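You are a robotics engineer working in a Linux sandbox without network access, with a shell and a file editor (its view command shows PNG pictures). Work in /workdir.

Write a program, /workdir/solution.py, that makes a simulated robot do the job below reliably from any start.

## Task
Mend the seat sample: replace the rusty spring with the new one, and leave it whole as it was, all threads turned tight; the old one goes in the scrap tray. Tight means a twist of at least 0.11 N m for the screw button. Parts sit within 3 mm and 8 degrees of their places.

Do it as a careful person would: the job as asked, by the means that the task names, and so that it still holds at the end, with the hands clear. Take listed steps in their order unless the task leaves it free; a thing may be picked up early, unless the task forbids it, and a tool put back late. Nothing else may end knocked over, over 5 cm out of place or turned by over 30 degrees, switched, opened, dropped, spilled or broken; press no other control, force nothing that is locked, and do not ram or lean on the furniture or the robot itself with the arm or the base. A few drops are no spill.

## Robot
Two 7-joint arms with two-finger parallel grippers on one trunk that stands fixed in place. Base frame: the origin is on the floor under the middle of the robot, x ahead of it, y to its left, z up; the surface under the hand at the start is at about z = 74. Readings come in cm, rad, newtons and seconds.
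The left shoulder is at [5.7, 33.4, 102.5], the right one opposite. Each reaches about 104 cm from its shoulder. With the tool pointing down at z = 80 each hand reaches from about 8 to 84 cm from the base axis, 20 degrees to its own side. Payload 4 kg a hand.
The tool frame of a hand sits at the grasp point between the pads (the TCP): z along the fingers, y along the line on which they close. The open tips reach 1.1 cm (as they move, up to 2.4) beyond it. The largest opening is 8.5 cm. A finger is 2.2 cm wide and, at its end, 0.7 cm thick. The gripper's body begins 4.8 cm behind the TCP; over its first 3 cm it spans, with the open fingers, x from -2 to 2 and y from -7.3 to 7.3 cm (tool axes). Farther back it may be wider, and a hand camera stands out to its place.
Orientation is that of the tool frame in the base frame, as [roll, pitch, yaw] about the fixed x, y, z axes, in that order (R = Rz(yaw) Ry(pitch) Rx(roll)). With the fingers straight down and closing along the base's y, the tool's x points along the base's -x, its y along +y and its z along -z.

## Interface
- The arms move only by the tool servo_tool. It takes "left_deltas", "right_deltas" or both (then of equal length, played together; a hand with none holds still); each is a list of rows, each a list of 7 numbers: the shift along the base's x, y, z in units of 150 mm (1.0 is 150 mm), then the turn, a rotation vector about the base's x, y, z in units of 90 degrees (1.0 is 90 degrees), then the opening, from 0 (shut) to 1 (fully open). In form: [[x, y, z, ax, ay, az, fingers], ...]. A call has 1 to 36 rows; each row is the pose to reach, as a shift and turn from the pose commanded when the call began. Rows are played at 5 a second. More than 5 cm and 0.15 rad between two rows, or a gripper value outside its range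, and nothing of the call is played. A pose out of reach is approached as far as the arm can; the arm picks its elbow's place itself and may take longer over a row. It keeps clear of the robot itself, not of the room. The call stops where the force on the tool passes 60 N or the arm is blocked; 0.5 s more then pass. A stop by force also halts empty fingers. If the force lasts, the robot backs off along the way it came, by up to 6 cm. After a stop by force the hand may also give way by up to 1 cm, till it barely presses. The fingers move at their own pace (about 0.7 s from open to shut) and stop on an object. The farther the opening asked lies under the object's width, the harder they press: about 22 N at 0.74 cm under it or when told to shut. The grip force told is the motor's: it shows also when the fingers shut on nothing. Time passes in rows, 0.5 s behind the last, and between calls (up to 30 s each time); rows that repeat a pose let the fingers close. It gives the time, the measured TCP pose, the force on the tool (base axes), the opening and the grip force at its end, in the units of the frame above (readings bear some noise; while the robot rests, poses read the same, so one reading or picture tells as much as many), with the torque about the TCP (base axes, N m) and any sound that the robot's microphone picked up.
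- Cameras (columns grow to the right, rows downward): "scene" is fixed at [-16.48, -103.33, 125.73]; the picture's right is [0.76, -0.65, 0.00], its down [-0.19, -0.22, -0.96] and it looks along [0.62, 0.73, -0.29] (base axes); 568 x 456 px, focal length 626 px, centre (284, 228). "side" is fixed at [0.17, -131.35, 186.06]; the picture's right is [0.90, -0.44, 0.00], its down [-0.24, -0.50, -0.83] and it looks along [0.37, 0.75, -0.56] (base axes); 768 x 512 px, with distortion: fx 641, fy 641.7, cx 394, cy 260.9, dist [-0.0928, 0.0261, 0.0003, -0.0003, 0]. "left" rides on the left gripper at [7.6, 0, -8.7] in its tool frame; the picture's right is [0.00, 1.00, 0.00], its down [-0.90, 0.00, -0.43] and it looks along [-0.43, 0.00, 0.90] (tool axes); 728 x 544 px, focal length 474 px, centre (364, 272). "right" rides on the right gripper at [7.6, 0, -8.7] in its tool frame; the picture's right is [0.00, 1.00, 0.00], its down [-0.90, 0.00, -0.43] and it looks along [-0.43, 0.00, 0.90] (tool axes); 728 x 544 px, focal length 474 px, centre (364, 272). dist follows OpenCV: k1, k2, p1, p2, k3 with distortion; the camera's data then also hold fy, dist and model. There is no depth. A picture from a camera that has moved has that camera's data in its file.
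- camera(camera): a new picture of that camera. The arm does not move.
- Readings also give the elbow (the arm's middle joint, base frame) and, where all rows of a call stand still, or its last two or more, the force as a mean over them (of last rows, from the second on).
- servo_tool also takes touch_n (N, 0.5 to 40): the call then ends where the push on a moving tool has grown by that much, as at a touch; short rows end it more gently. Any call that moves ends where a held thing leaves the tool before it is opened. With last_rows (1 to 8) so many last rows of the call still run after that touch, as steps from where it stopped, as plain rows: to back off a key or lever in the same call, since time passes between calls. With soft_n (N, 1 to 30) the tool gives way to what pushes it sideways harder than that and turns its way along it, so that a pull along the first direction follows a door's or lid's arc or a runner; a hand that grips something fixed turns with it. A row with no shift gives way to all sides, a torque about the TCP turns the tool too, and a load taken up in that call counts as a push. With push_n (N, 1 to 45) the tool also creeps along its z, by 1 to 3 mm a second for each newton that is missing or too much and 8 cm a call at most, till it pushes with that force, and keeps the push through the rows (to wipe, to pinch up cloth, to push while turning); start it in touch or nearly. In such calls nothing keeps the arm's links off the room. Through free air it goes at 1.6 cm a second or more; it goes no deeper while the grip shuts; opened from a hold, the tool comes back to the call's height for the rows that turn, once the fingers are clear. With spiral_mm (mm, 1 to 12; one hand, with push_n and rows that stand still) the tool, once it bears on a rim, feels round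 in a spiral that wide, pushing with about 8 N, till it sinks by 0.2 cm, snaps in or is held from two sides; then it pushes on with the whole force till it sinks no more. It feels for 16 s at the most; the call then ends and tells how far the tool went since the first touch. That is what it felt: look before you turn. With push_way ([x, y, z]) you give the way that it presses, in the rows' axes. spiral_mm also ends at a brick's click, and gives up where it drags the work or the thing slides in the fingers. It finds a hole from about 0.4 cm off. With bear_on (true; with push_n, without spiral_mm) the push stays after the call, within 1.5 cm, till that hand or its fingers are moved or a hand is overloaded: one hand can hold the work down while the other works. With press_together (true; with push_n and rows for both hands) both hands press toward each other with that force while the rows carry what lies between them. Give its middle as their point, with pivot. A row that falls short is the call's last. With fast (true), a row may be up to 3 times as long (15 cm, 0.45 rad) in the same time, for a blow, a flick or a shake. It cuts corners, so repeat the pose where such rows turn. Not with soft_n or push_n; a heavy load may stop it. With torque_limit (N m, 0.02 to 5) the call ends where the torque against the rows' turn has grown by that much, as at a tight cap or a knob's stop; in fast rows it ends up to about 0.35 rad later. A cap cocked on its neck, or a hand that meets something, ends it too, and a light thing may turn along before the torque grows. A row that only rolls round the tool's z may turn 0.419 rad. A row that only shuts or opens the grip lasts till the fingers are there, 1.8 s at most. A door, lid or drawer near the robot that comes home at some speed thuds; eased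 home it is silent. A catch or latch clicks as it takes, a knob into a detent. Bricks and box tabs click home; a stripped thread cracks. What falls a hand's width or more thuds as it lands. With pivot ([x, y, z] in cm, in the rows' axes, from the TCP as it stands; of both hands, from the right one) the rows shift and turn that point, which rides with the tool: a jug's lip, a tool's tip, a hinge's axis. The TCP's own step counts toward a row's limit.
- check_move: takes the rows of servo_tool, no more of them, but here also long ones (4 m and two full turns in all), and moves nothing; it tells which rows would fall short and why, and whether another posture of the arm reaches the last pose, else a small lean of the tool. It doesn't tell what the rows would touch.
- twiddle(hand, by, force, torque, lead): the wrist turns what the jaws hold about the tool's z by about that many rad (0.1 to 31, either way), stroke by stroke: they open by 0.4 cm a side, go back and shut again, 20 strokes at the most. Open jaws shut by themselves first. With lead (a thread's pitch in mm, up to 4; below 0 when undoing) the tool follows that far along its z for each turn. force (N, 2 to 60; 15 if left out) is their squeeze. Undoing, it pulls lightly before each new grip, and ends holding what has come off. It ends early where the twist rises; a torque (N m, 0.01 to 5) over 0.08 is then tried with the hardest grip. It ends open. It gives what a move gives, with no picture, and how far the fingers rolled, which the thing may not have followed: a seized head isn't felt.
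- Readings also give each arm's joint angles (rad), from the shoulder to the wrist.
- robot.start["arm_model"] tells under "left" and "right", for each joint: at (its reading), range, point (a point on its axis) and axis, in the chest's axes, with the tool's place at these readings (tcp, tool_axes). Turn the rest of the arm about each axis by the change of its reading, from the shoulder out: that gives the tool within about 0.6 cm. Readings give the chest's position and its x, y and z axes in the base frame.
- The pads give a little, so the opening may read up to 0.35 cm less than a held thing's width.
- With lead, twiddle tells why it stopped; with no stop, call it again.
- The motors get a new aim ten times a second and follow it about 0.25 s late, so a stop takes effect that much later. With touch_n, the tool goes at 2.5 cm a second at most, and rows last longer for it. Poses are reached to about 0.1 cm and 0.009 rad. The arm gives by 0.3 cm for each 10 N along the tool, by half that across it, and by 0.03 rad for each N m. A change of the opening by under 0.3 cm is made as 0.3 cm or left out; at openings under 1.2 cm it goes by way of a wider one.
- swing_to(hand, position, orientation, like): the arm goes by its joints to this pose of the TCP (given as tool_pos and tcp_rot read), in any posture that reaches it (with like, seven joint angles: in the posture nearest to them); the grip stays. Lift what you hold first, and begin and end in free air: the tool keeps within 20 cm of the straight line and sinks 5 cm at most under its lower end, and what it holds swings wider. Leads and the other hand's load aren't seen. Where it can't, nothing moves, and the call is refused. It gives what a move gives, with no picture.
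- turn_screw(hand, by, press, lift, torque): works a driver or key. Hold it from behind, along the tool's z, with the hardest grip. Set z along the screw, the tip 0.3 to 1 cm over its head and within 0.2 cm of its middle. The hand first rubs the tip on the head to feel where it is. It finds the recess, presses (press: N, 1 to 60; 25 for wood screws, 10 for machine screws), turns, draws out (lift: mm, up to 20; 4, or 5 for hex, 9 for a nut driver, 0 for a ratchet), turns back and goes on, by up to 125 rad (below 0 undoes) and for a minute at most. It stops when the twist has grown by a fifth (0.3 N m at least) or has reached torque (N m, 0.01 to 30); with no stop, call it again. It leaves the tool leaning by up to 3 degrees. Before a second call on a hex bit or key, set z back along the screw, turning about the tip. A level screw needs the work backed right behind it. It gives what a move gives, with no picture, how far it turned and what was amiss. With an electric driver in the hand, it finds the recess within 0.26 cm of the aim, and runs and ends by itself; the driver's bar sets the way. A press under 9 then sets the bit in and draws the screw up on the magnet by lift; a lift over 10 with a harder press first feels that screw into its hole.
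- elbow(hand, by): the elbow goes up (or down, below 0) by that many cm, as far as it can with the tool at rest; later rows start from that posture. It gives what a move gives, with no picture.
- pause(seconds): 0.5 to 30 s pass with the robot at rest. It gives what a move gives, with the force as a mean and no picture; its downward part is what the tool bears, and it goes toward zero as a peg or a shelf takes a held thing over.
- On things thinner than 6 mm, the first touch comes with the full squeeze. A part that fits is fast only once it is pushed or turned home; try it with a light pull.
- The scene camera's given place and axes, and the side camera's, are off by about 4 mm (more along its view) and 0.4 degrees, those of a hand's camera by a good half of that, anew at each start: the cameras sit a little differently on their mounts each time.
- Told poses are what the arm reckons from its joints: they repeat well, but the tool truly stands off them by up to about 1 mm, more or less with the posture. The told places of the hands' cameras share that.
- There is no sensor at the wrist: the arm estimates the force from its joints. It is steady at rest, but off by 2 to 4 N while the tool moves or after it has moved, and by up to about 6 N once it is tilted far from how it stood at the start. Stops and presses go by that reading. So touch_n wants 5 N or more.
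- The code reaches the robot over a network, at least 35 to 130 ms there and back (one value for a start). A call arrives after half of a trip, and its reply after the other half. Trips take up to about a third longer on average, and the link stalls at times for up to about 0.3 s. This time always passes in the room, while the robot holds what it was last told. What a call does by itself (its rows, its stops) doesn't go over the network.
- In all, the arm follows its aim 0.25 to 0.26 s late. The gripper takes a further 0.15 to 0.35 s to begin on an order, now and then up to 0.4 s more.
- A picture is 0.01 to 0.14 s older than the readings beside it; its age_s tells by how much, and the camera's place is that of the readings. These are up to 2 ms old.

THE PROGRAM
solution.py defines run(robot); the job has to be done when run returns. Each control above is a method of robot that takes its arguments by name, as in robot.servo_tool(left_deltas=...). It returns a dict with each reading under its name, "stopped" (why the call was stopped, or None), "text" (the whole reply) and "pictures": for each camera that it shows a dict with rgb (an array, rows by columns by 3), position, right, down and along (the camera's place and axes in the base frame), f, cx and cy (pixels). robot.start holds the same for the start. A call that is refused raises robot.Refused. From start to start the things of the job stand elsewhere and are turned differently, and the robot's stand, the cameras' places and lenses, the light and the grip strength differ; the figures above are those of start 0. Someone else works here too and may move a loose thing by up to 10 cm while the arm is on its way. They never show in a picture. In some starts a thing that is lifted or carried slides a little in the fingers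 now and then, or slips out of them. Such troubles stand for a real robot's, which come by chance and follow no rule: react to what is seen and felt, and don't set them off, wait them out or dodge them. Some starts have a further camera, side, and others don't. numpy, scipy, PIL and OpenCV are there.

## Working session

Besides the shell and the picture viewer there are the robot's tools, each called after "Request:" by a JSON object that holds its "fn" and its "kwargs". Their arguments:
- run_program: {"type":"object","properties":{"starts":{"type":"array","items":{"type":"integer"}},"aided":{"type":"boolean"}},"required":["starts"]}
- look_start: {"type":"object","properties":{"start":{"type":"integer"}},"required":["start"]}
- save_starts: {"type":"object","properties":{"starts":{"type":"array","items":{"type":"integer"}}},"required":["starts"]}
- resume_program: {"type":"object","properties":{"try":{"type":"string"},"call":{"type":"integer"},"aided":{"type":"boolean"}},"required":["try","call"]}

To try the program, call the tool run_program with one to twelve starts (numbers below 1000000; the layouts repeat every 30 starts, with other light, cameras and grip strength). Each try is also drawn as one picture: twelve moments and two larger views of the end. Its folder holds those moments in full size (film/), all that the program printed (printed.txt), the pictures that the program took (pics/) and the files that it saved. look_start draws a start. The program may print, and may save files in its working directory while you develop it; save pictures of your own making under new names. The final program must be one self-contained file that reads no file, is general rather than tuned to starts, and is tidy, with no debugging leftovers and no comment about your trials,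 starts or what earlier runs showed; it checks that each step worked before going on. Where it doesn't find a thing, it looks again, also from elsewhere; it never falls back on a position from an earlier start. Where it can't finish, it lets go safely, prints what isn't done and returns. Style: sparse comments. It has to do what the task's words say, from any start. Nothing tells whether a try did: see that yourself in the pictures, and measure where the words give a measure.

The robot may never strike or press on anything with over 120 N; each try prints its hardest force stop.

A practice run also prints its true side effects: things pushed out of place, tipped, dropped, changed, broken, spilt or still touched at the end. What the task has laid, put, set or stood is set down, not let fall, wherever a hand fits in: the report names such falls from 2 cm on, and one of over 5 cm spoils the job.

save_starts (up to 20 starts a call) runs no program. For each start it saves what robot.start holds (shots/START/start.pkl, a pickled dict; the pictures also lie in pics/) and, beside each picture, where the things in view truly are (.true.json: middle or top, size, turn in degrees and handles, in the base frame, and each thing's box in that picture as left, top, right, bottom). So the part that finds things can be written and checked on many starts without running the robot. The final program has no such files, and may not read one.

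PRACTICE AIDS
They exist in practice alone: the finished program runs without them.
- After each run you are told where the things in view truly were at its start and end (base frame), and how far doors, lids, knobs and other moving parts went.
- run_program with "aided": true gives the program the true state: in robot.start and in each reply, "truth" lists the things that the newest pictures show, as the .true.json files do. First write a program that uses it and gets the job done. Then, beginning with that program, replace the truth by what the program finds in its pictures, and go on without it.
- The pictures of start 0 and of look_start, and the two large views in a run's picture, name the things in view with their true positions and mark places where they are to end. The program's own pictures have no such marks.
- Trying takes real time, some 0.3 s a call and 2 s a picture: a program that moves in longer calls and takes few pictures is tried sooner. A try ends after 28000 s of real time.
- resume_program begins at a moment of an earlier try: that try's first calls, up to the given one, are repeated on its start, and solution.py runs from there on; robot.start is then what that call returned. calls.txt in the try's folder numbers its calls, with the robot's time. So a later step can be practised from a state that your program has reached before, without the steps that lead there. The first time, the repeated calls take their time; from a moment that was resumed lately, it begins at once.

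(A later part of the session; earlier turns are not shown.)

View /tmp/m.png

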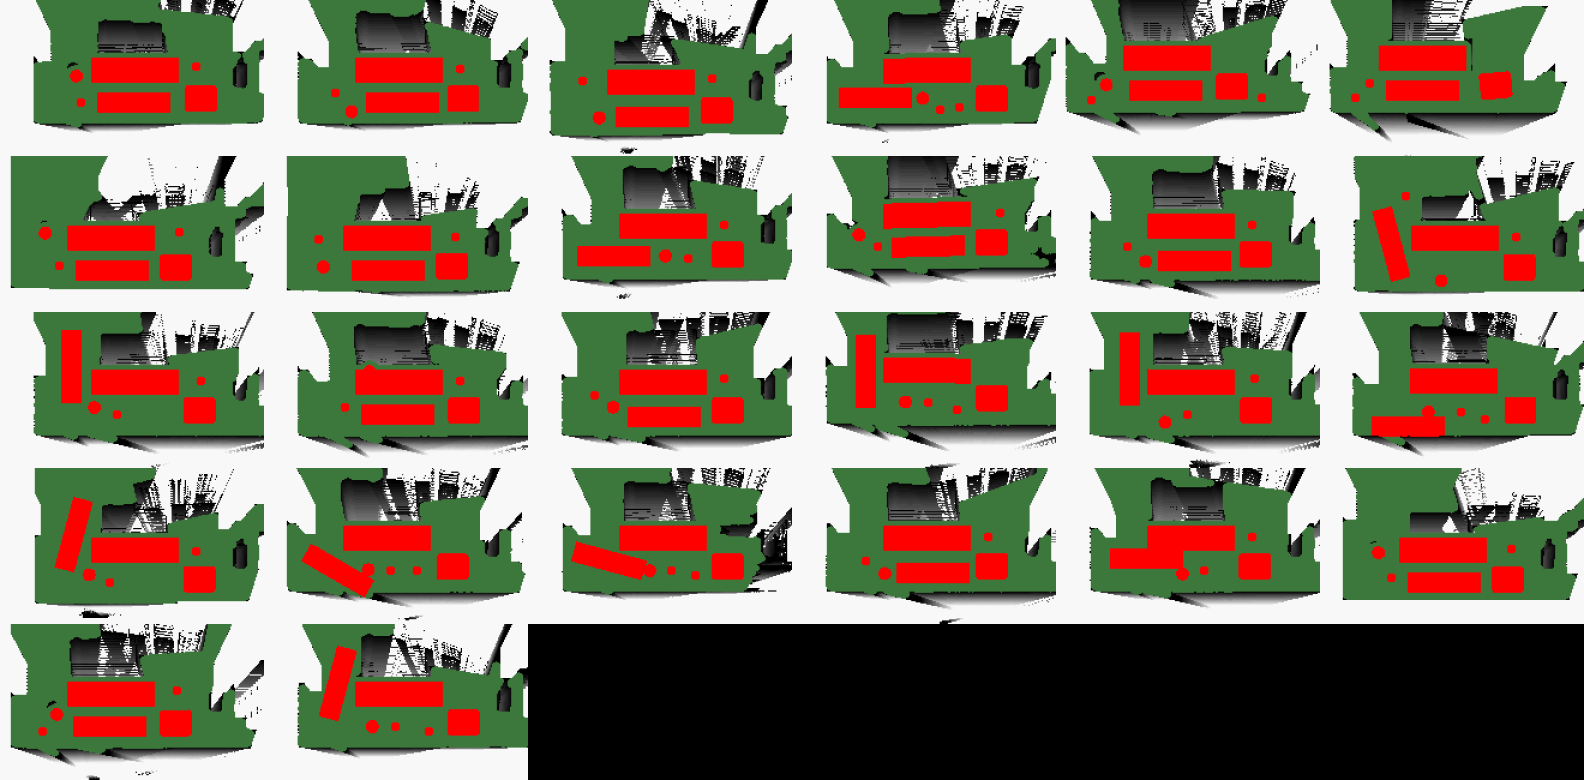

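```bash
cd /workdir; ls; ls src dev; wc -l src/* dev/*
```

```text
dev
pics
runs
shots
solution.py
src
start0
dev:
build.py
col.py
e1.py
e2.py
e3.py
e4.py
e5.py
e6.py
e7.py
e8.py
e9.py
lib0.py
mont.py
off.py
summ.py
wrap.py
zoom.py

src:
a_geom.py
b_see.py
c_parts.py
d_map.py
e_arm.py
f_job.py
   86 src/a_geom.py
  171 src/b_see.py
  137 src/c_parts.py
  107 src/d_map.py
  212 src/e_arm.py
  503 src/f_job.py
   10 dev/build.py
   35 dev/col.py
   16 dev/e1.py
   15 dev/e2.py
   30 dev/e3.py
   37 dev/e4.py
   20 dev/e5.py
   43 dev/e6.py
   30 dev/e7.py
   21 dev/e8.py
   19 dev/e9.py
   77 dev/lib0.py
   11 dev/mont.py
   49 dev/off.py
   12 dev/summ.py
   90 dev/wrap.py
   20 dev/zoom.py
 1751 total
```

```bash
cd /workdir; cat src/a_geom.py src/b_see.py
```

```text
"""Mends the seat sample: buttons off, pads off, springs swapped, pads on, buttons tight.

Lengths are in cm and angles in rad. A part's own frame has its origin in the middle of
its foot, z up and, for long parts, x along its length.
"""
from dataclasses import dataclass

import cv2
import numpy as np
from scipy.spatial.transform import Rotation

UP = np.array([0.0, 0.0, 1.0])


def turn(vector):
    return Rotation.from_rotvec(vector).as_matrix()


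def turn_vector(matrix):
    return Rotation.from_matrix(matrix).as_rotvec()


def wrap(angle):
    return (angle + np.pi) % (2 * np.pi) - np.pi


def ramp(count):
    return np.arange(1, count + 1) / count


class Pose:
    def __init__(self, p=(0, 0, 0), R=np.eye(3)):
        self.p = np.array(p, float)
        self.R = np.array(R, float)

    def __call__(self, points):
        return np.asarray(points, float) @ self.R.T + self.p

    def __mul__(self, other):
        return Pose(self(other.p), self.R @ other.R)

    def __add__(self, shift):
        return Pose(self.p + shift, self.R)

    def inverse(self):
        return Pose(-self.p @ self.R, self.R.T)

    @property
    def heading(self):
        return np.arctan2(self.R[1, 0], self.R[0, 0])

    @property
    def tilt(self):
        return np.arccos(min(1.0, abs(self.R[2, 2])))


def upright(p, heading=0.0):
    return Pose(p, turn(heading * UP))


def pointing_down(p, heading):
    """Tool pose with the fingers straight down and the camera toward the heading."""
    return Pose(p, turn(heading * UP) @ np.diag([1.0, -1.0, -1.0]))


def finger_reach(opening):
    """How far the finger tips stand beyond the TCP."""
    return np.sqrt(5.7 ** 2 - (opening / 2 - 0.55) ** 2) - 3.24


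def box(xs, ys, zs):
    return np.array([(x, y, z) for x in xs for y in ys for z in zs], float)


def rounded_box(length, width, height, radius):
    corners = box((-1, 1), (-1, 1), (-1, 1))
    ways = box(*[(0, 0.5, 1)] * 3)[1:]
    ways /= np.linalg.norm(ways, axis=1, keepdims=True)
    core = np.array([length, width, height]) / 2 - radius
    return (corners[:, None] * (core + radius * ways)).reshape(-1, 3) + height / 2 * UP


def lathe(profile, count=36):
    angles = np.arange(count) * 2 * np.pi / count
    return np.array([(r * np.cos(a), r * np.sin(a), z) for z, r in profile for a in angles])


# Colours as ranges of log(red/green), log(blue/green) and brightness, all relative to the table.
COLOURS = {
    "wood": ((-0.12, 0.10), (-0.24, 0.20), (-0.75, 9)),
    "yellow": ((-0.17, 0.14), (-3, -0.33), (-1.4, 9)),
    "pink": ((0.0, 0.32), (0.24, 0.55), (-0.95, 9)),
    "blue": ((-1.2, -0.32), (0.45, 1.1), (-1.3, 9)),
    "green": ((-0.8, -0.28), (-0.25, 0.22), (-1.3, 9)),
    "grey": ((-0.27, -0.06), (0.20, 0.52), (-1.25, 9)),
    "rust": ((0.16, 0.75), (-0.8, 0.05), (-1.9, 9)),
    "red": ((0.36, 2.0), (-0.08, 0.7), (-2.0, 9)),
}


def log_colour(rgb):
    level = np.log(cv2.GaussianBlur(rgb.astype(np.float32), (0, 0), 0.8) + 2)
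    return np.dstack([level[..., 0] - level[..., 1], level[..., 2] - level[..., 1], level[..., 1]])


def table_colour(rgb):
    """The commonest warm colour in the picture."""
    colours = log_colour(rgb)[::3, ::3].reshape(-1, 3)
    middle = np.array([0.2, -0.38, 5.1])
    for spread in (1.0, 0.6, 0.6):
        near = (np.abs(colours - middle) < spread * np.array([0.2, 0.22, 0.9])).all(1)
        if near.any():
            middle = np.median(colours[near], axis=0)
    return middle


def sample(image, uv, outside=0):
    uv = uv.astype(np.float32)
    return cv2.remap(image, uv[..., 0], uv[..., 1], cv2.INTER_LINEAR, borderValue=outside)


class View:
    """A hand camera's picture; mount corrects the camera's place in the tool frame."""

    def __init__(self, picture, tool, opening, mount, table):
        told = Pose(picture["position"], np.array([picture[k] for k in ("right", "down", "along")]).T)
        self.camera = tool * mount * tool.inverse() * told
        self.tool = tool
        self.focal = picture["f"]
        self.centre = np.array([picture["cx"], picture["cy"]]) - 0.5
        self.rgb = cv2.GaussianBlur(picture["rgb"].astype(np.float32), (0, 0), 0.7)
        self.colour = log_colour(picture["rgb"]) - table
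        self.masks = {}
        self.open = np.zeros(self.rgb.shape[:2], np.float32)
        self.open[3:-3, 3:-3] = 1
        inner, tip = opening / 2 - 0.03, finger_reach(opening)
        for side in (1, -1):
            for solid in (box((-1.2, 1.25), (inner, inner + 1.0), (tip + 0.1, tip - 3.9)),
                          box((-0.9, 0.9), (inner + 0.5, inner + 1.8), (tip - 0.6, tip - 4.5)),
                          box((-1.0, 1.6), (inner + 0.3, 8.0), (tip - 3.2, -6.0))):
                self.hide(tool(solid * (1, side, 1)))

    def hide(self, points):
        cv2.fillConvexPoly(self.open, cv2.convexHull(self.project(points).astype(np.int32)), 0)

    def project(self, points):
        local = (points - self.camera.p) @ self.camera.R
        return self.centre + self.focal * local[..., :2] / np.maximum(local[..., 2:], 0.5)

    def mask(self, name):
        if name not in self.masks:
            low, high = np.array(COLOURS[name]).T
            self.masks[name] = ((self.colour > low) & (self.colour < high)).all(2).astype(np.float32)
        return self.masks[name]

    def nearest_edges(self, uv, normals, reach, inside):
        """Signed distance along each normal to the likeliest edge, and that edge's strength.

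        inside names the colour behind the edge, or is "dark" for the darker side, or None.
        """
        steps = np.arange(-reach - 4, reach + 4.1, 0.5)
        lines = uv[:, None] + normals[:, None] * steps[:, None]
        along = normals[:, None, ::-1] * (1, -1)
        profile = np.sqrt(sum(sample(self.rgb, lines + k * along) for k in (-1, 0, 1)) / 3)
        change = profile[:, 10:-6] - profile[:, 6:-10]
        strength = np.maximum(change.sum(2), 0) / 1.7 if inside == "dark" else np.linalg.norm(change, axis=2)
        steps = steps[8:-8]
        score = np.minimum(strength, 1.5 + 0.2 * strength) * np.exp(-0.5 * (steps / reach) ** 2)
        gate = np.ones_like(score)
        if inside in COLOURS:
            match = sample(self.mask(inside), lines)
            gate = (match[:, :-16] + match[:, 3:-13]) / 2 * (1 - 0.35 * (match[:, 16:] + match[:, 13:-3]))
        peak = np.zeros(score.shape, bool)
        peak[:, 1:-1] = (strength[:, 1:-1] >= strength[:, :-2]) & (strength[:, 1:-1] > strength[:, 2:])
        rows, best = np.arange(len(uv)), np.argmax(score * gate * peak, axis=1)
        left, top, right = (strength[rows, np.clip(best + k, 0, len(steps) - 1)] for k in (-1, 0, 1))
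        between = 0.25 * (right - left) / np.maximum(2 * top - left - right, 1e-6)
        return steps[best] + np.clip(between, -0.25, 0.25), top * (gate * peak)[rows, best]


@dataclass
class Edges:
    """Points on a model's edges, with the next point along each so that the inside lies to its right."""
    points: np.ndarray
    ahead: np.ndarray
    inside: str

    def in_picture(self, view, pose):
        uv = view.project(pose(self.points))
        normals = (view.project(pose(self.ahead)) - uv)[:, ::-1] * (1, -1)
        return uv, normals / (np.linalg.norm(normals, axis=1, keepdims=True) + 1e-9)


def trace(view, pose, corners, spacing, inside):
    """Edge points at even steps in the picture along the line through the corners."""
    steps = np.diff(view.project(pose(corners)), axis=0)
    run = np.r_[0, np.cumsum(np.linalg.norm(steps, axis=1))]
    count = int(np.clip(run[-1] / spacing, 4, 600))
    at = (np.arange(count) + 0.5) * run[-1] / count
    points, ahead = (np.array([np.interp(at + k, run, c) for c in corners.T]).T for k in (0, 0.3))
    return Edges(points, ahead, inside)


def silhouette(view, pose, solid, inside, spacing=4.0):
    uv = view.project(pose(solid)).astype(np.float32)
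    loop = cv2.convexHull(uv, returnPoints=False)[:, 0]
    return trace(view, pose, solid[np.r_[loop, loop[0]]], spacing, inside)


@dataclass
class Fit:
    pose: Pose
    match: float
    seen: float


def fit(views, start, model, spread, reaches, pivot=(0, 0, 0), width=1.0, masked=True):
    """Moves a model until its edges lie on those in the pictures.

    model(view, pose) lists its Edges. spread is how far off the start may be: shifts along
    the model's axes, turns about them, and a change of width, the model's scale along y.
    The result tells which share of the edges is in view and which share of those matches.
    """
    def moved(state, scaled=True):
        x = state * spread
        pose = start * Pose(x[:3] + pivot, turn(x[3:6])) * Pose(np.negative(pivot))
        return pose * Pose(R=np.diag([1, width + x[6], 1])) if scaled else pose

    def misses(state):
        pose = moved(state)
        return np.concatenate([((view.project(pose(points)) - uv) * normals).sum(1)
                               for view, points, uv, normals, _ in found])

    state = np.zeros(7)
    for reach in reaches:
        found, total, pose = [], 0, moved(state)
        for view in views:
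            for edges in model(view, pose):
                uv, normals = edges.in_picture(view, pose)
                keep = np.minimum(*(sample(view.open, (uv + k * normals)[None])[0] for k in (-2, 2))) > 0.99
                keep |= not masked
                total += len(uv)
                if keep.any():
                    uv, normals = uv[keep], normals[keep]
                    offset, strength = view.nearest_edges(uv, normals, reach, edges.inside)
                    found.append((view, edges.points[keep], uv + normals * offset[:, None], normals, strength))
        if not found:
            return Fit(start, 0.0, 0.0)
        clear = np.clip(np.concatenate([item[4] for item in found]) / 0.25 - 0.5, 0, 1)
        for scale in np.array([0.5, 0.3, 0.2, 0.15]) * reach + 0.2:
            miss = misses(state)
            slopes = np.array([misses(state + step) - miss for step in np.eye(7) * 1e-3]).T / 1e-3
            trust = clear / (1 + (miss / scale) ** 2) ** 2 / (2 * scale) ** 2
            state -= np.linalg.solve(slopes.T * trust @ slopes + np.eye(7), slopes.T @ (trust * miss) + state)
    match = np.mean(clear * (np.abs(misses(state)) < 0.65 * reaches[-1]))
    return Fit(moved(state, scaled=False), match, len(clear) / total)
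```

```bash
cd /workdir; cat src/c_parts.py src/d_map.py
```

```text
# Straight edges of the fully open finger on the tool's +y side.
FINGER_EDGES = [
    ((-0.6, 4.25, 1.203), (0.6, 4.25, 1.203), "dark"),
    ((-1.084, 4.25, -2.2), (-1.084, 4.25, 0.4), "dark"),
    ((1.122, 4.377, 0.4), (1.122, 4.377, -2.5), "dark"),
    ((1.122, 4.89, -2.5), (1.122, 4.89, -0.6), "dark"),
    ((1.122, 4.28, 0.82), (1.122, 4.8, 0.82), None),
    ((1.122, 4.4, -2.549), (1.122, 4.8, -2.549), "dark"),
]
HELD = 1e-4


def finger_model(view, pose):
    return [trace(view, pose, np.array([a, b][::side]) * (1, side, 1), 3.0, inside)
            for side in (1, -1) for a, b, inside in FINGER_EDGES]


def find_mount(view):
    """How the camera must be moved on the hand for the open fingers to appear where they are."""
    edges = [e for e in finger_model(view, view.tool) if e.inside]
    points = np.concatenate([e.points for e in edges])[::2]
    normals = np.concatenate([e.in_picture(view, view.tool)[1] for e in edges])[::2]
    brightness = cv2.GaussianBlur(np.log(view.rgb.sum(2) + 10), (0, 0), 1.5)
    shifts = box(*[np.arange(-0.8, 0.81, 0.08)] * 3)
    uv = view.project(view.tool(points + shifts[:, None]))
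    contrast = sample(brightness, uv + 2 * normals) - sample(brightness, uv - 2 * normals)
    start = view.tool * Pose(shifts[np.argmax(np.clip(contrast, -0.3, 0.3).sum(1))])
    spread = (0.3, 0.3, 0.3, 0.005, 0.005, 0.005, 0.001)
    fingers = fit([view], start, finger_model, spread, (5, 3, 2), masked=False)
    return fingers.pose.inverse() * view.tool if fingers.match > 0.75 else None


class Part:
    """A loose thing. grip is the TCP in its frame; wide and tight are the openings to take it with."""

    reaches = (20, 10, 5, 3, 2)

    def __init__(self, name, colour, solid, grip=(0, 0, 0), wide=0.0, tight=0.0):
        self.name, self.colour, self.solid = name, colour, solid
        self.grip, self.wide, self.tight = np.array(grip, float), wide, tight
        self.height = solid[:, 2].max()
        self.pose = None

    def model(self, view, pose):
        return [silhouette(view, pose, self.solid, self.colour)]

    def headings(self):
        return np.radians(np.arange(0, 180, 5))

    def fit_resting(self, views, start, sink=0.05, pitch=HELD):
        spread = (1.0, 1.0, sink, HELD, pitch, 0.1, HELD)
        return fit(views, start, self.model, spread, self.reaches)


class Round(Part):
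    def headings(self):
        return [0.0]

    def grips(self):
        return [pointing_down(self.grip, h) for h in np.radians(np.arange(0, 360, 10))]

    def fit_resting(self, views, start, sink=0.05, pitch=HELD):
        return fit(views, start, self.model, (1.0, 1.0, sink, pitch, pitch, HELD, HELD), self.reaches)

    def fit_held(self, view, start, opening):
        """The outline shows a lean only roughly, so a small one is taken for none."""
        fits = [fit([view], start, self.model, (0.5, 0.05, 0.3, HELD, pitch, HELD, HELD), (32,) + self.reaches,
                    self.grip) for pitch in (HELD, 0.15)]
        lean = np.linalg.norm(turn_vector(fits[1].pose.R @ start.R.T))
        return fits[1] if lean > 0.05 and fits[1].match > fits[0].match else fits[0]


class Spring(Round):
    reaches = (20, 10, 6, 4)

    def __init__(self, name, colour):
        profile = [(5.85 * t, 2.07 + 0.395 * np.sin(np.pi * t) ** 0.64) for t in np.linspace(0, 1, 11)]
        super().__init__(name, colour, lathe(profile), (0, 0, 3.8), 6.8, 4.2)


class Button(Round):
    def __init__(self, name, end):
        dome = [(1.72 - 0.715 * t * t, 1.55 * t) for t in (1, 0.92, 0.8, 0.6, 0.4, 0.2)]
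        super().__init__(name, "yellow", lathe([(0, 1.55)] + dome), (0, 0, 2.65), 4.6, 2.2)
        self.end = end


class Pad(Part):
    """Held near its +x end, so that the hand's camera sees that end and its hole."""

    def __init__(self, name, colour, level, height, rounding=0.03):
        super().__init__(name, colour, rounded_box(29.6, 5.5, height, rounding), (7.8, 0, 2.45), 7.0, 4.0)
        self.level = level

    def grips(self):
        return [pointing_down(self.grip, 0.0)]

    def held_model(self, view, pose):
        rim = lathe([(self.height, 0.375)])[np.r_[:36, 0]] + (ROD_AT, 0, 0)
        return self.model(view, pose) + [trace(view, pose, rim, 3.0, self.colour)]

    def fit_held(self, view, start, opening):
        spread = (1.0, 0.1, 0.5, 0.005, 0.1, 0.02, 0.005)
        return fit([view], start, self.held_model, spread, (32,) + self.reaches, self.grip,
                   min(1.0, (opening - 0.05) / 5.5))


# The sample, in a frame on the table under its middle.
ROD_AT, ROD_SHOULDER, ROD_TOP = 12.8, 18.2, 19.4
SLAT_TOP, PEG_TOP, COVER_TOP = 6.2, 7.1, 18.6
SLOTS = (-8.1, -2.7, 2.7, 8.1)
PITCH, THREAD_TURNS = 0.1, 6.1
BOARD = box((-18, 18), (-5, 5), (0, 2.6))
SLAT = box((-14.8, 14.8), (-2.75, 2.75), (0, SLAT_TOP))
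BLOCKS = [box((x - 1.9, x + 1.9), (-2.75, 2.75), (SLAT_TOP, 12.2)) for x in (ROD_AT, -ROD_AT)]
ROD = lathe([(0, 0.35), (ROD_TOP, 0.35)], 8)
ROD_TIP = lathe([(18.25, 0.315), (18.93, 0.325), (19.2, 0.2)], 24)
TRAY = (box((-4.1, 4.1), (-5.3, 5.3), (0,))[:, None] + lathe([(0, 1.15), (2.7, 1.15)], 16)).reshape(-1, 3)
TRAY_FLOOR = 0.4


def block_model(view, pose):
    return [silhouette(view, pose, block, "green") for block in BLOCKS]


def find_rod(view, guess):
    """The foot of the rod that stands within about 2 mm of the guess, or None."""
    def model(view, pose):
        return [silhouette(view, pose, ROD_TIP, None, 1.5)]

    spread = (0.2, 0.2, HELD, HELD, HELD, HELD, HELD)
    fits = [fit([view], Pose(guess + shift), model, spread, (3, 2, 1.5))
            for shift in box((0, -0.15, 0.15), (0, -0.15, 0.15), (0,))]
    best = max(fits, key=lambda f: f.match * f.seen)
    return best.pose.p if best.match * best.seen > 0.5 else None


CELL, CORNER, HIGHEST = 0.5, np.array([15.0, -70.0]), 30
CELLS = CORNER + CELL * np.stack(np.mgrid[:180, :300], -1)


def from_above(view, image, z):
    return sample(image, view.project(np.dstack([CELLS, np.full(CELLS.shape[:2], z)])))


def disc(radius):
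    return cv2.getStructuringElement(cv2.MORPH_ELLIPSE, (2 * int(radius / CELL) + 1,) * 2)


def footprint(points, corner=CORNER, shape=CELLS.shape[:2]):
    cells = np.round(16 * (points[:, :2] - corner)[:, ::-1] / CELL).astype(np.int32)
    return cv2.fillConvexPoly(np.zeros(shape, np.uint8), cv2.convexHull(cells), 1, shift=4)


def distances(blocked):
    return (cv2.distanceTransform((~blocked).astype(np.uint8), cv2.DIST_L2, 5) - 0.5) * CELL


def cell_index(points):
    cells = np.round((points[..., :2] - CORNER) / CELL).astype(int)
    return tuple(np.clip(cells[..., k], 0, CELLS.shape[k] - 1) for k in (0, 1))


def likely_places(views, part, level, count=4):
    """Where the part's colour, seen from above, has the part's shape and something else around it."""
    z = level + part.height / 2
    seen = sum(from_above(view, view.open, z) for view in views)
    votes = sum(from_above(view, view.open * (2 * view.mask(part.colour) - 1), z) for view in views)
    votes /= np.maximum(seen, 1)
    half = int(np.abs(part.solid[:, :2]).max() / CELL) + 12
    headings, scores = part.headings(), []
    for heading in headings:
        inner = footprint(upright((0, 0, 0), heading)(part.solid), -half * CELL, (2 * half + 1,) * 2)
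        ring = cv2.dilate(inner, disc(2.5)) - cv2.dilate(inner, disc(1.0))
        scores.append(cv2.filter2D(votes, -1, inner / inner.sum() - 0.6 * ring / ring.sum(),
                                   borderType=cv2.BORDER_CONSTANT))
    scores, places = np.array(scores), []
    while len(places) < count and scores.max() > 0.5:
        k, i, j = np.unravel_index(np.argmax(scores), scores.shape)
        places.append(upright((*CELLS[i, j], level), headings[k]))
        scores[:, np.linalg.norm(CELLS - CELLS[i, j], axis=2) < 4] = 0
    return places


def hand_points(opening):
    """Points on the underside of the hand, in the tool frame."""
    tip, inner = finger_reach(opening), opening / 2
    half = np.concatenate([
        box((-1.1, 1.1), (inner, inner + 0.75), (tip,)),
        box((-0.7, 0.7), (inner + 1.6,), (tip - 1.2,)),
        box((-2, 2), (inner + 1.0, inner + 2.8), (tip - 3.5,)),
        box((-2, 2), (0, 2.5, 5, 7.3), (-4.8,)),
        box((-4.2, 4.2), (0, 2.5), (-7.5,)),
        box((-10.3, -8, -5.5, 5.5, 8, 10.3), (0, 2.3), (-6.8,)),
        box((-8, -4, 4, 8), (4.8,), (-13.5,)),
    ])
    return np.concatenate([half, half * (1, -1, 1)])


class Table:
    """What stands on the table, as a bound on the height over each cell: wherever
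    a camera has seen bare wood, its line of sight was free."""

    def __init__(self):
        self.top = 74.0
        self.heights = np.full(CELLS.shape[:2], float(HIGHEST + 1))

    def carve(self, view):
        wood = cv2.morphologyEx(view.mask("wood"), cv2.MORPH_CLOSE, np.ones((5, 5))) * view.open
        for height in range(HIGHEST + 1):
            free = from_above(view, wood, self.top + height) > 0.5
            self.heights[free] = np.minimum(self.heights[free], height)

    def forget(self, points):
        """Takes a thing off the map because it is kept track of by itself."""
        self.heights[cv2.dilate(footprint(points), disc(2.0)) > 0] = 0

    def room(self, solids):
        bare = cv2.morphologyEx((self.heights == 0).astype(np.uint8), cv2.MORPH_OPEN, disc(1.5))
        _, labels, stats, _ = cv2.connectedComponentsWithStats(bare)
        bare = labels == 1 + np.argmax(np.r_[stats[1:, cv2.CC_STAT_AREA], 0])
        before_edge = (np.cumsum(bare, axis=0) == 0) & (bare.sum(0) > 20)
        heights = np.where(before_edge, 0, self.heights)
        for points in solids:
            heights = np.maximum(heights, footprint(points) * (points[:, 2].max() - self.top))
        return Room(self.top, bare & (heights == 0), heights)


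class Room:
    def __init__(self, top, bare, heights):
        self.top = top
        self.to_clutter = distances(~bare)
        self.to_taller = np.array([distances(heights > max(level - 0.3, 0.3)) for level in range(HIGHEST + 1)])

    def on_table(self, points):
        """How far sets of points lie inside the bare part of the table."""
        return self.to_clutter[cell_index(points)].min(-1)

    def around(self, points):
        """How far sets of points lie from anything that reaches up to them."""
        levels = np.clip(points[..., 2] - self.top, 0, HIGHEST).astype(int)
        return self.to_taller[(levels, *cell_index(points))].min(-1)
```

```bash
cd /workdir; cat src/e_arm.py
```

```text
class Setback(Exception):
    """A step went wrong; it may work when it is tried again."""


ARM_SPAN, HAND_LENGTH, WRIST_RANGE = 72.7, 31.0, 2.8
FULLY_OPEN, GUARD = 8.5, 12.0


class Arm:
    def __init__(self, robot, name, readings):
        self.robot, self.name, self.readings = robot, name, readings
        self.side = 1 if name == "left" else -1
        chest = Pose(readings["chest position"], np.transpose(readings["chest axes"]))
        self.shoulder = chest(readings["arm_model"][name]["point"][1])
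        self.opening = min(self.width, FULLY_OPEN)
        self.mount, self.wood = Pose(), None
        self.load, self.hold = None, None

    def read(self, key):
        return self.readings[f"{self.name}_{key}"]

    @property
    def width(self):
        return self.read("gripper_width")

    @property
    def pose(self):
        return Pose(self.read("tool_pos"), Rotation.from_euler("xyz", self.read("tcp_rot")).as_matrix())

    @property
    def heading(self):
        """The tool's heading, counted so that it does not wrap within the wrist's range."""
        rough = self.bearing(self.pose.p) - self.side * self.read("joint angles")[6]
        return rough + wrap(self.pose.heading - rough)

    def bearing(self, p):
        return np.arctan2(p[..., 1] - self.shoulder[1], p[..., 0] - self.shoulder[0])

    def slack(self, p):
        """How much reach is left with the tool pointing down at p."""
        return ARM_SPAN - np.linalg.norm(p + HAND_LENGTH * UP - self.shoulder, axis=-1)

    def reaches(self, p, heading):
        return (self.slack(p) > 0) & (np.abs(wrap(heading - self.bearing(p))) < WRIST_RANGE)

    def drawn_in(self, p):
        """The nearest point at the same height that the tool can reach."""
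        out = (p - self.shoulder) * (1, 1, 0)
        most = np.sqrt(ARM_SPAN ** 2 - (p[2] + HAND_LENGTH - self.shoulder[2]) ** 2)
        return p - out * max(0, 1 - most / np.linalg.norm(out))

    def lowered(self, p):
        """The highest point at or under p that the tool can reach."""
        out = min(np.linalg.norm((p - self.shoulder)[:2]), ARM_SPAN)
        most = self.shoulder[2] - HAND_LENGTH + np.sqrt(ARM_SPAN ** 2 - out ** 2)
        return np.r_[p[:2], min(p[2], most)]

    def call(self, control, **arguments):
        reply = getattr(self.robot, control)(**arguments)
        self.readings.update(reply)
        return reply

    def play(self, steps, **options):
        """Plays (shift, turn vector) pairs from the pose now commanded. True if it ran to the end."""
        rows = [[*map(float, np.r_[np.divide(shift, 15), np.divide(vector, np.pi / 2)]), self.opening / FULLY_OPEN]
                for shift, vector in steps]
        reply = self.call("servo_tool", **{f"{self.name}_deltas": rows}, **options)
        if self.load and self.width < self.opening + 0.12:
            self.lose_load()
        return not reply["stopped"]

    def lose_load(self):
        part, self.load = self.load, None
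        raise Setback(f"the {part.name} is not in the hand")

    def follow(self, poses, **options):
        now = self.pose
        return self.play([(pose.p - now.p, turn_vector(pose.R @ now.R.T)) for pose in poses], **options)

    def shift(self, shift, **options):
        return self.play([(shift, np.zeros(3))], **options)

    def swivel(self):
        """The elbow's angle and distance outward from the upright plane through shoulder and wrist."""
        to_wrist = self.pose((0, 0, -HAND_LENGTH)) - self.shoulder
        across = np.cross(UP, to_wrist) / np.linalg.norm(to_wrist[:2])
        top = np.cross(to_wrist, across) / np.linalg.norm(to_wrist)
        elbow = self.read("elbow") - self.shoulder
        return self.side * np.arctan2(elbow @ across, elbow @ top), self.side * elbow @ across

    def free_roll(self, way):
        """The elbow swings along with a roll; this much roll keeps it from swinging out into the room."""
        return 2 * np.pi if self.side * way > 0 else max(1.1, 1.1 - 5 * self.swivel()[0])

    def mind_elbow(self, inward=np.pi):
        angle, distance = self.swivel()
        if distance > 3 or angle < -inward:
            self.call("elbow", hand=self.name, by=30)

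    def twist(self, angle, rise=0.0, **options):
        """Rolls about the upright and rises meanwhile. True if it ran to the end."""
        left = 1.0
        while left * abs(angle) > 0.01:
            share = min(left, self.free_roll(angle) / abs(angle))
            count = int(share * abs(angle) / 0.41) + 1
            if not self.play([(rise * t * UP, angle * t * UP) for t in share * ramp(count)], **options):
                return False
            left -= share
            self.mind_elbow()
        return True

    def go(self, goal, step=3.5, heading=None, **options):
        """Moves in a straight line, turning to the given heading if any. True if it got there."""
        start, first = self.pose, self.heading
        sweep = wrap(goal.heading - first) if heading is None else heading - first
        lean = turn_vector(start.R.T @ turn(-sweep * UP) @ goal.R)
        count = 1 + int(max(np.linalg.norm(goal.p - start.p) / step, (abs(sweep) + np.linalg.norm(lean)) / 0.125))
        poses = [Pose(start.p + t * (goal.p - start.p), turn(t * sweep * UP) @ start.R @ turn(t * lean))
                 for t in ramp(count)]
        while poses:
            rows = int(min(36, count * min(2.8, self.free_roll(sweep)) / max(abs(sweep), 0.01)))
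            if not self.follow(poses[:rows], **options):
                return False
            poses = poses[rows:]
            if heading is not None:
                self.mind_elbow(inward=0.6)
        return True

    def reach(self, goal, **options):
        """Like go, for moves that must not meet anything."""
        if not (self.go(goal, **options) or self.go(goal, **options)):
            raise Setback(f"the {self.name} hand met something on its way")

    def keep_elbow_up(self, outward=3.0, inward=12.0):
        bearing = self.bearing(self.pose.p)
        aside = self.side * (self.read("elbow") - self.shoulder) @ (-np.sin(bearing), np.cos(bearing), 0)
        if not -inward < aside < outward:
            self.call("elbow", hand=self.name, by=30)

    def rise(self, height):
        here = self.pose
        if here.p[2] < height - 0.5:
            above = np.r_[here.p[:2], height]
            for p in (self.lowered(above), self.drawn_in(above)):
                if p[2] > self.pose.p[2] + 0.3:
                    self.reach(Pose(p, here.R))

    def travel(self, goal, height):
        """Goes up to the height, across, and down to the goal."""
        heading = self.bearing(goal.p) + np.clip(wrap(goal.heading - self.bearing(goal.p)), -2.9, 2.9)
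        if np.linalg.norm((goal.p - self.pose.p)[:2]) < 0.6 and abs(heading - self.heading) < 0.03:
            return self.reach(goal)
        goal = Pose(goal.p, turn((heading - goal.heading) * UP) @ goal.R)
        above = np.r_[goal.p[:2], max(height, goal.p[2])]
        self.rise(height)
        self.reach(Pose(self.drawn_in(above), goal.R), heading=heading)
        for p in (self.lowered(above), goal.p):
            if self.pose.p[2] > p[2] + 0.3 and self.slack(p) > -0.1:
                self.reach(Pose(p, goal.R))

    def fingers(self, opening):
        if abs(opening - self.opening) > 0.05:
            self.opening = opening
            self.shift(np.zeros(3))

    def let_go(self, opening):
        self.load = None
        self.fingers(opening)

    def take(self, part, grip):
        """Shuts the fingers on the part; grip is the tool's pose in the part's frame."""
        self.load = part
        self.hold = (grip if isinstance(part, Pad) else pointing_down(grip.p, 0.0)).inverse()
        self.fingers(part.tight)

    def look(self, past_load=True):
        reply = self.call("camera", camera=self.name)
        picture = reply["pictures"][self.name]
        if self.wood is None:
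            self.wood = table_colour(picture["rgb"])
        view = View(picture, self.pose, self.width, self.mount, self.wood)
        if self.load and past_load:
            view.hide((self.pose * self.hold)(self.load.solid))
        return view

    def check_hold(self):
        """Sees how the load sits in the fingers now."""
        view, part = self.look(past_load=False), self.load
        best = part.fit_held(view, view.tool * self.hold, self.width)
        for shift, pitch in [(s, p) for p in (0, 0.25, -0.25) for s in (0, -0.7, 0.7, -1.5, 1.5)][1:]:
            if best.match > 0.72:
                break
            guess = Pose(part.grip + (shift, 0, 0), turn((0, pitch, 0))) * Pose(-part.grip)
            best = max(best, part.fit_held(view, view.tool * self.hold * guess, self.width), key=lambda f: f.match)
        if best.match < 0.45:
            raise Setback(f"the {part.name} does not sit right in the hand")
        self.hold = view.tool.inverse() * best.pose
        return view

    def tool_for(self, pose):
        """The tool pose that puts the load at this pose."""
        return pose * self.hold.inverse()

    def tug(self):
        """Pulls lightly upward and back. True if what the fingers grip held fast."""
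        before = self.pose.p[2]
        self.shift(0.3 * UP)
        fast = self.pose.p[2] - before < 0.17
        self.shift(-0.3 * UP)
        return fast
```

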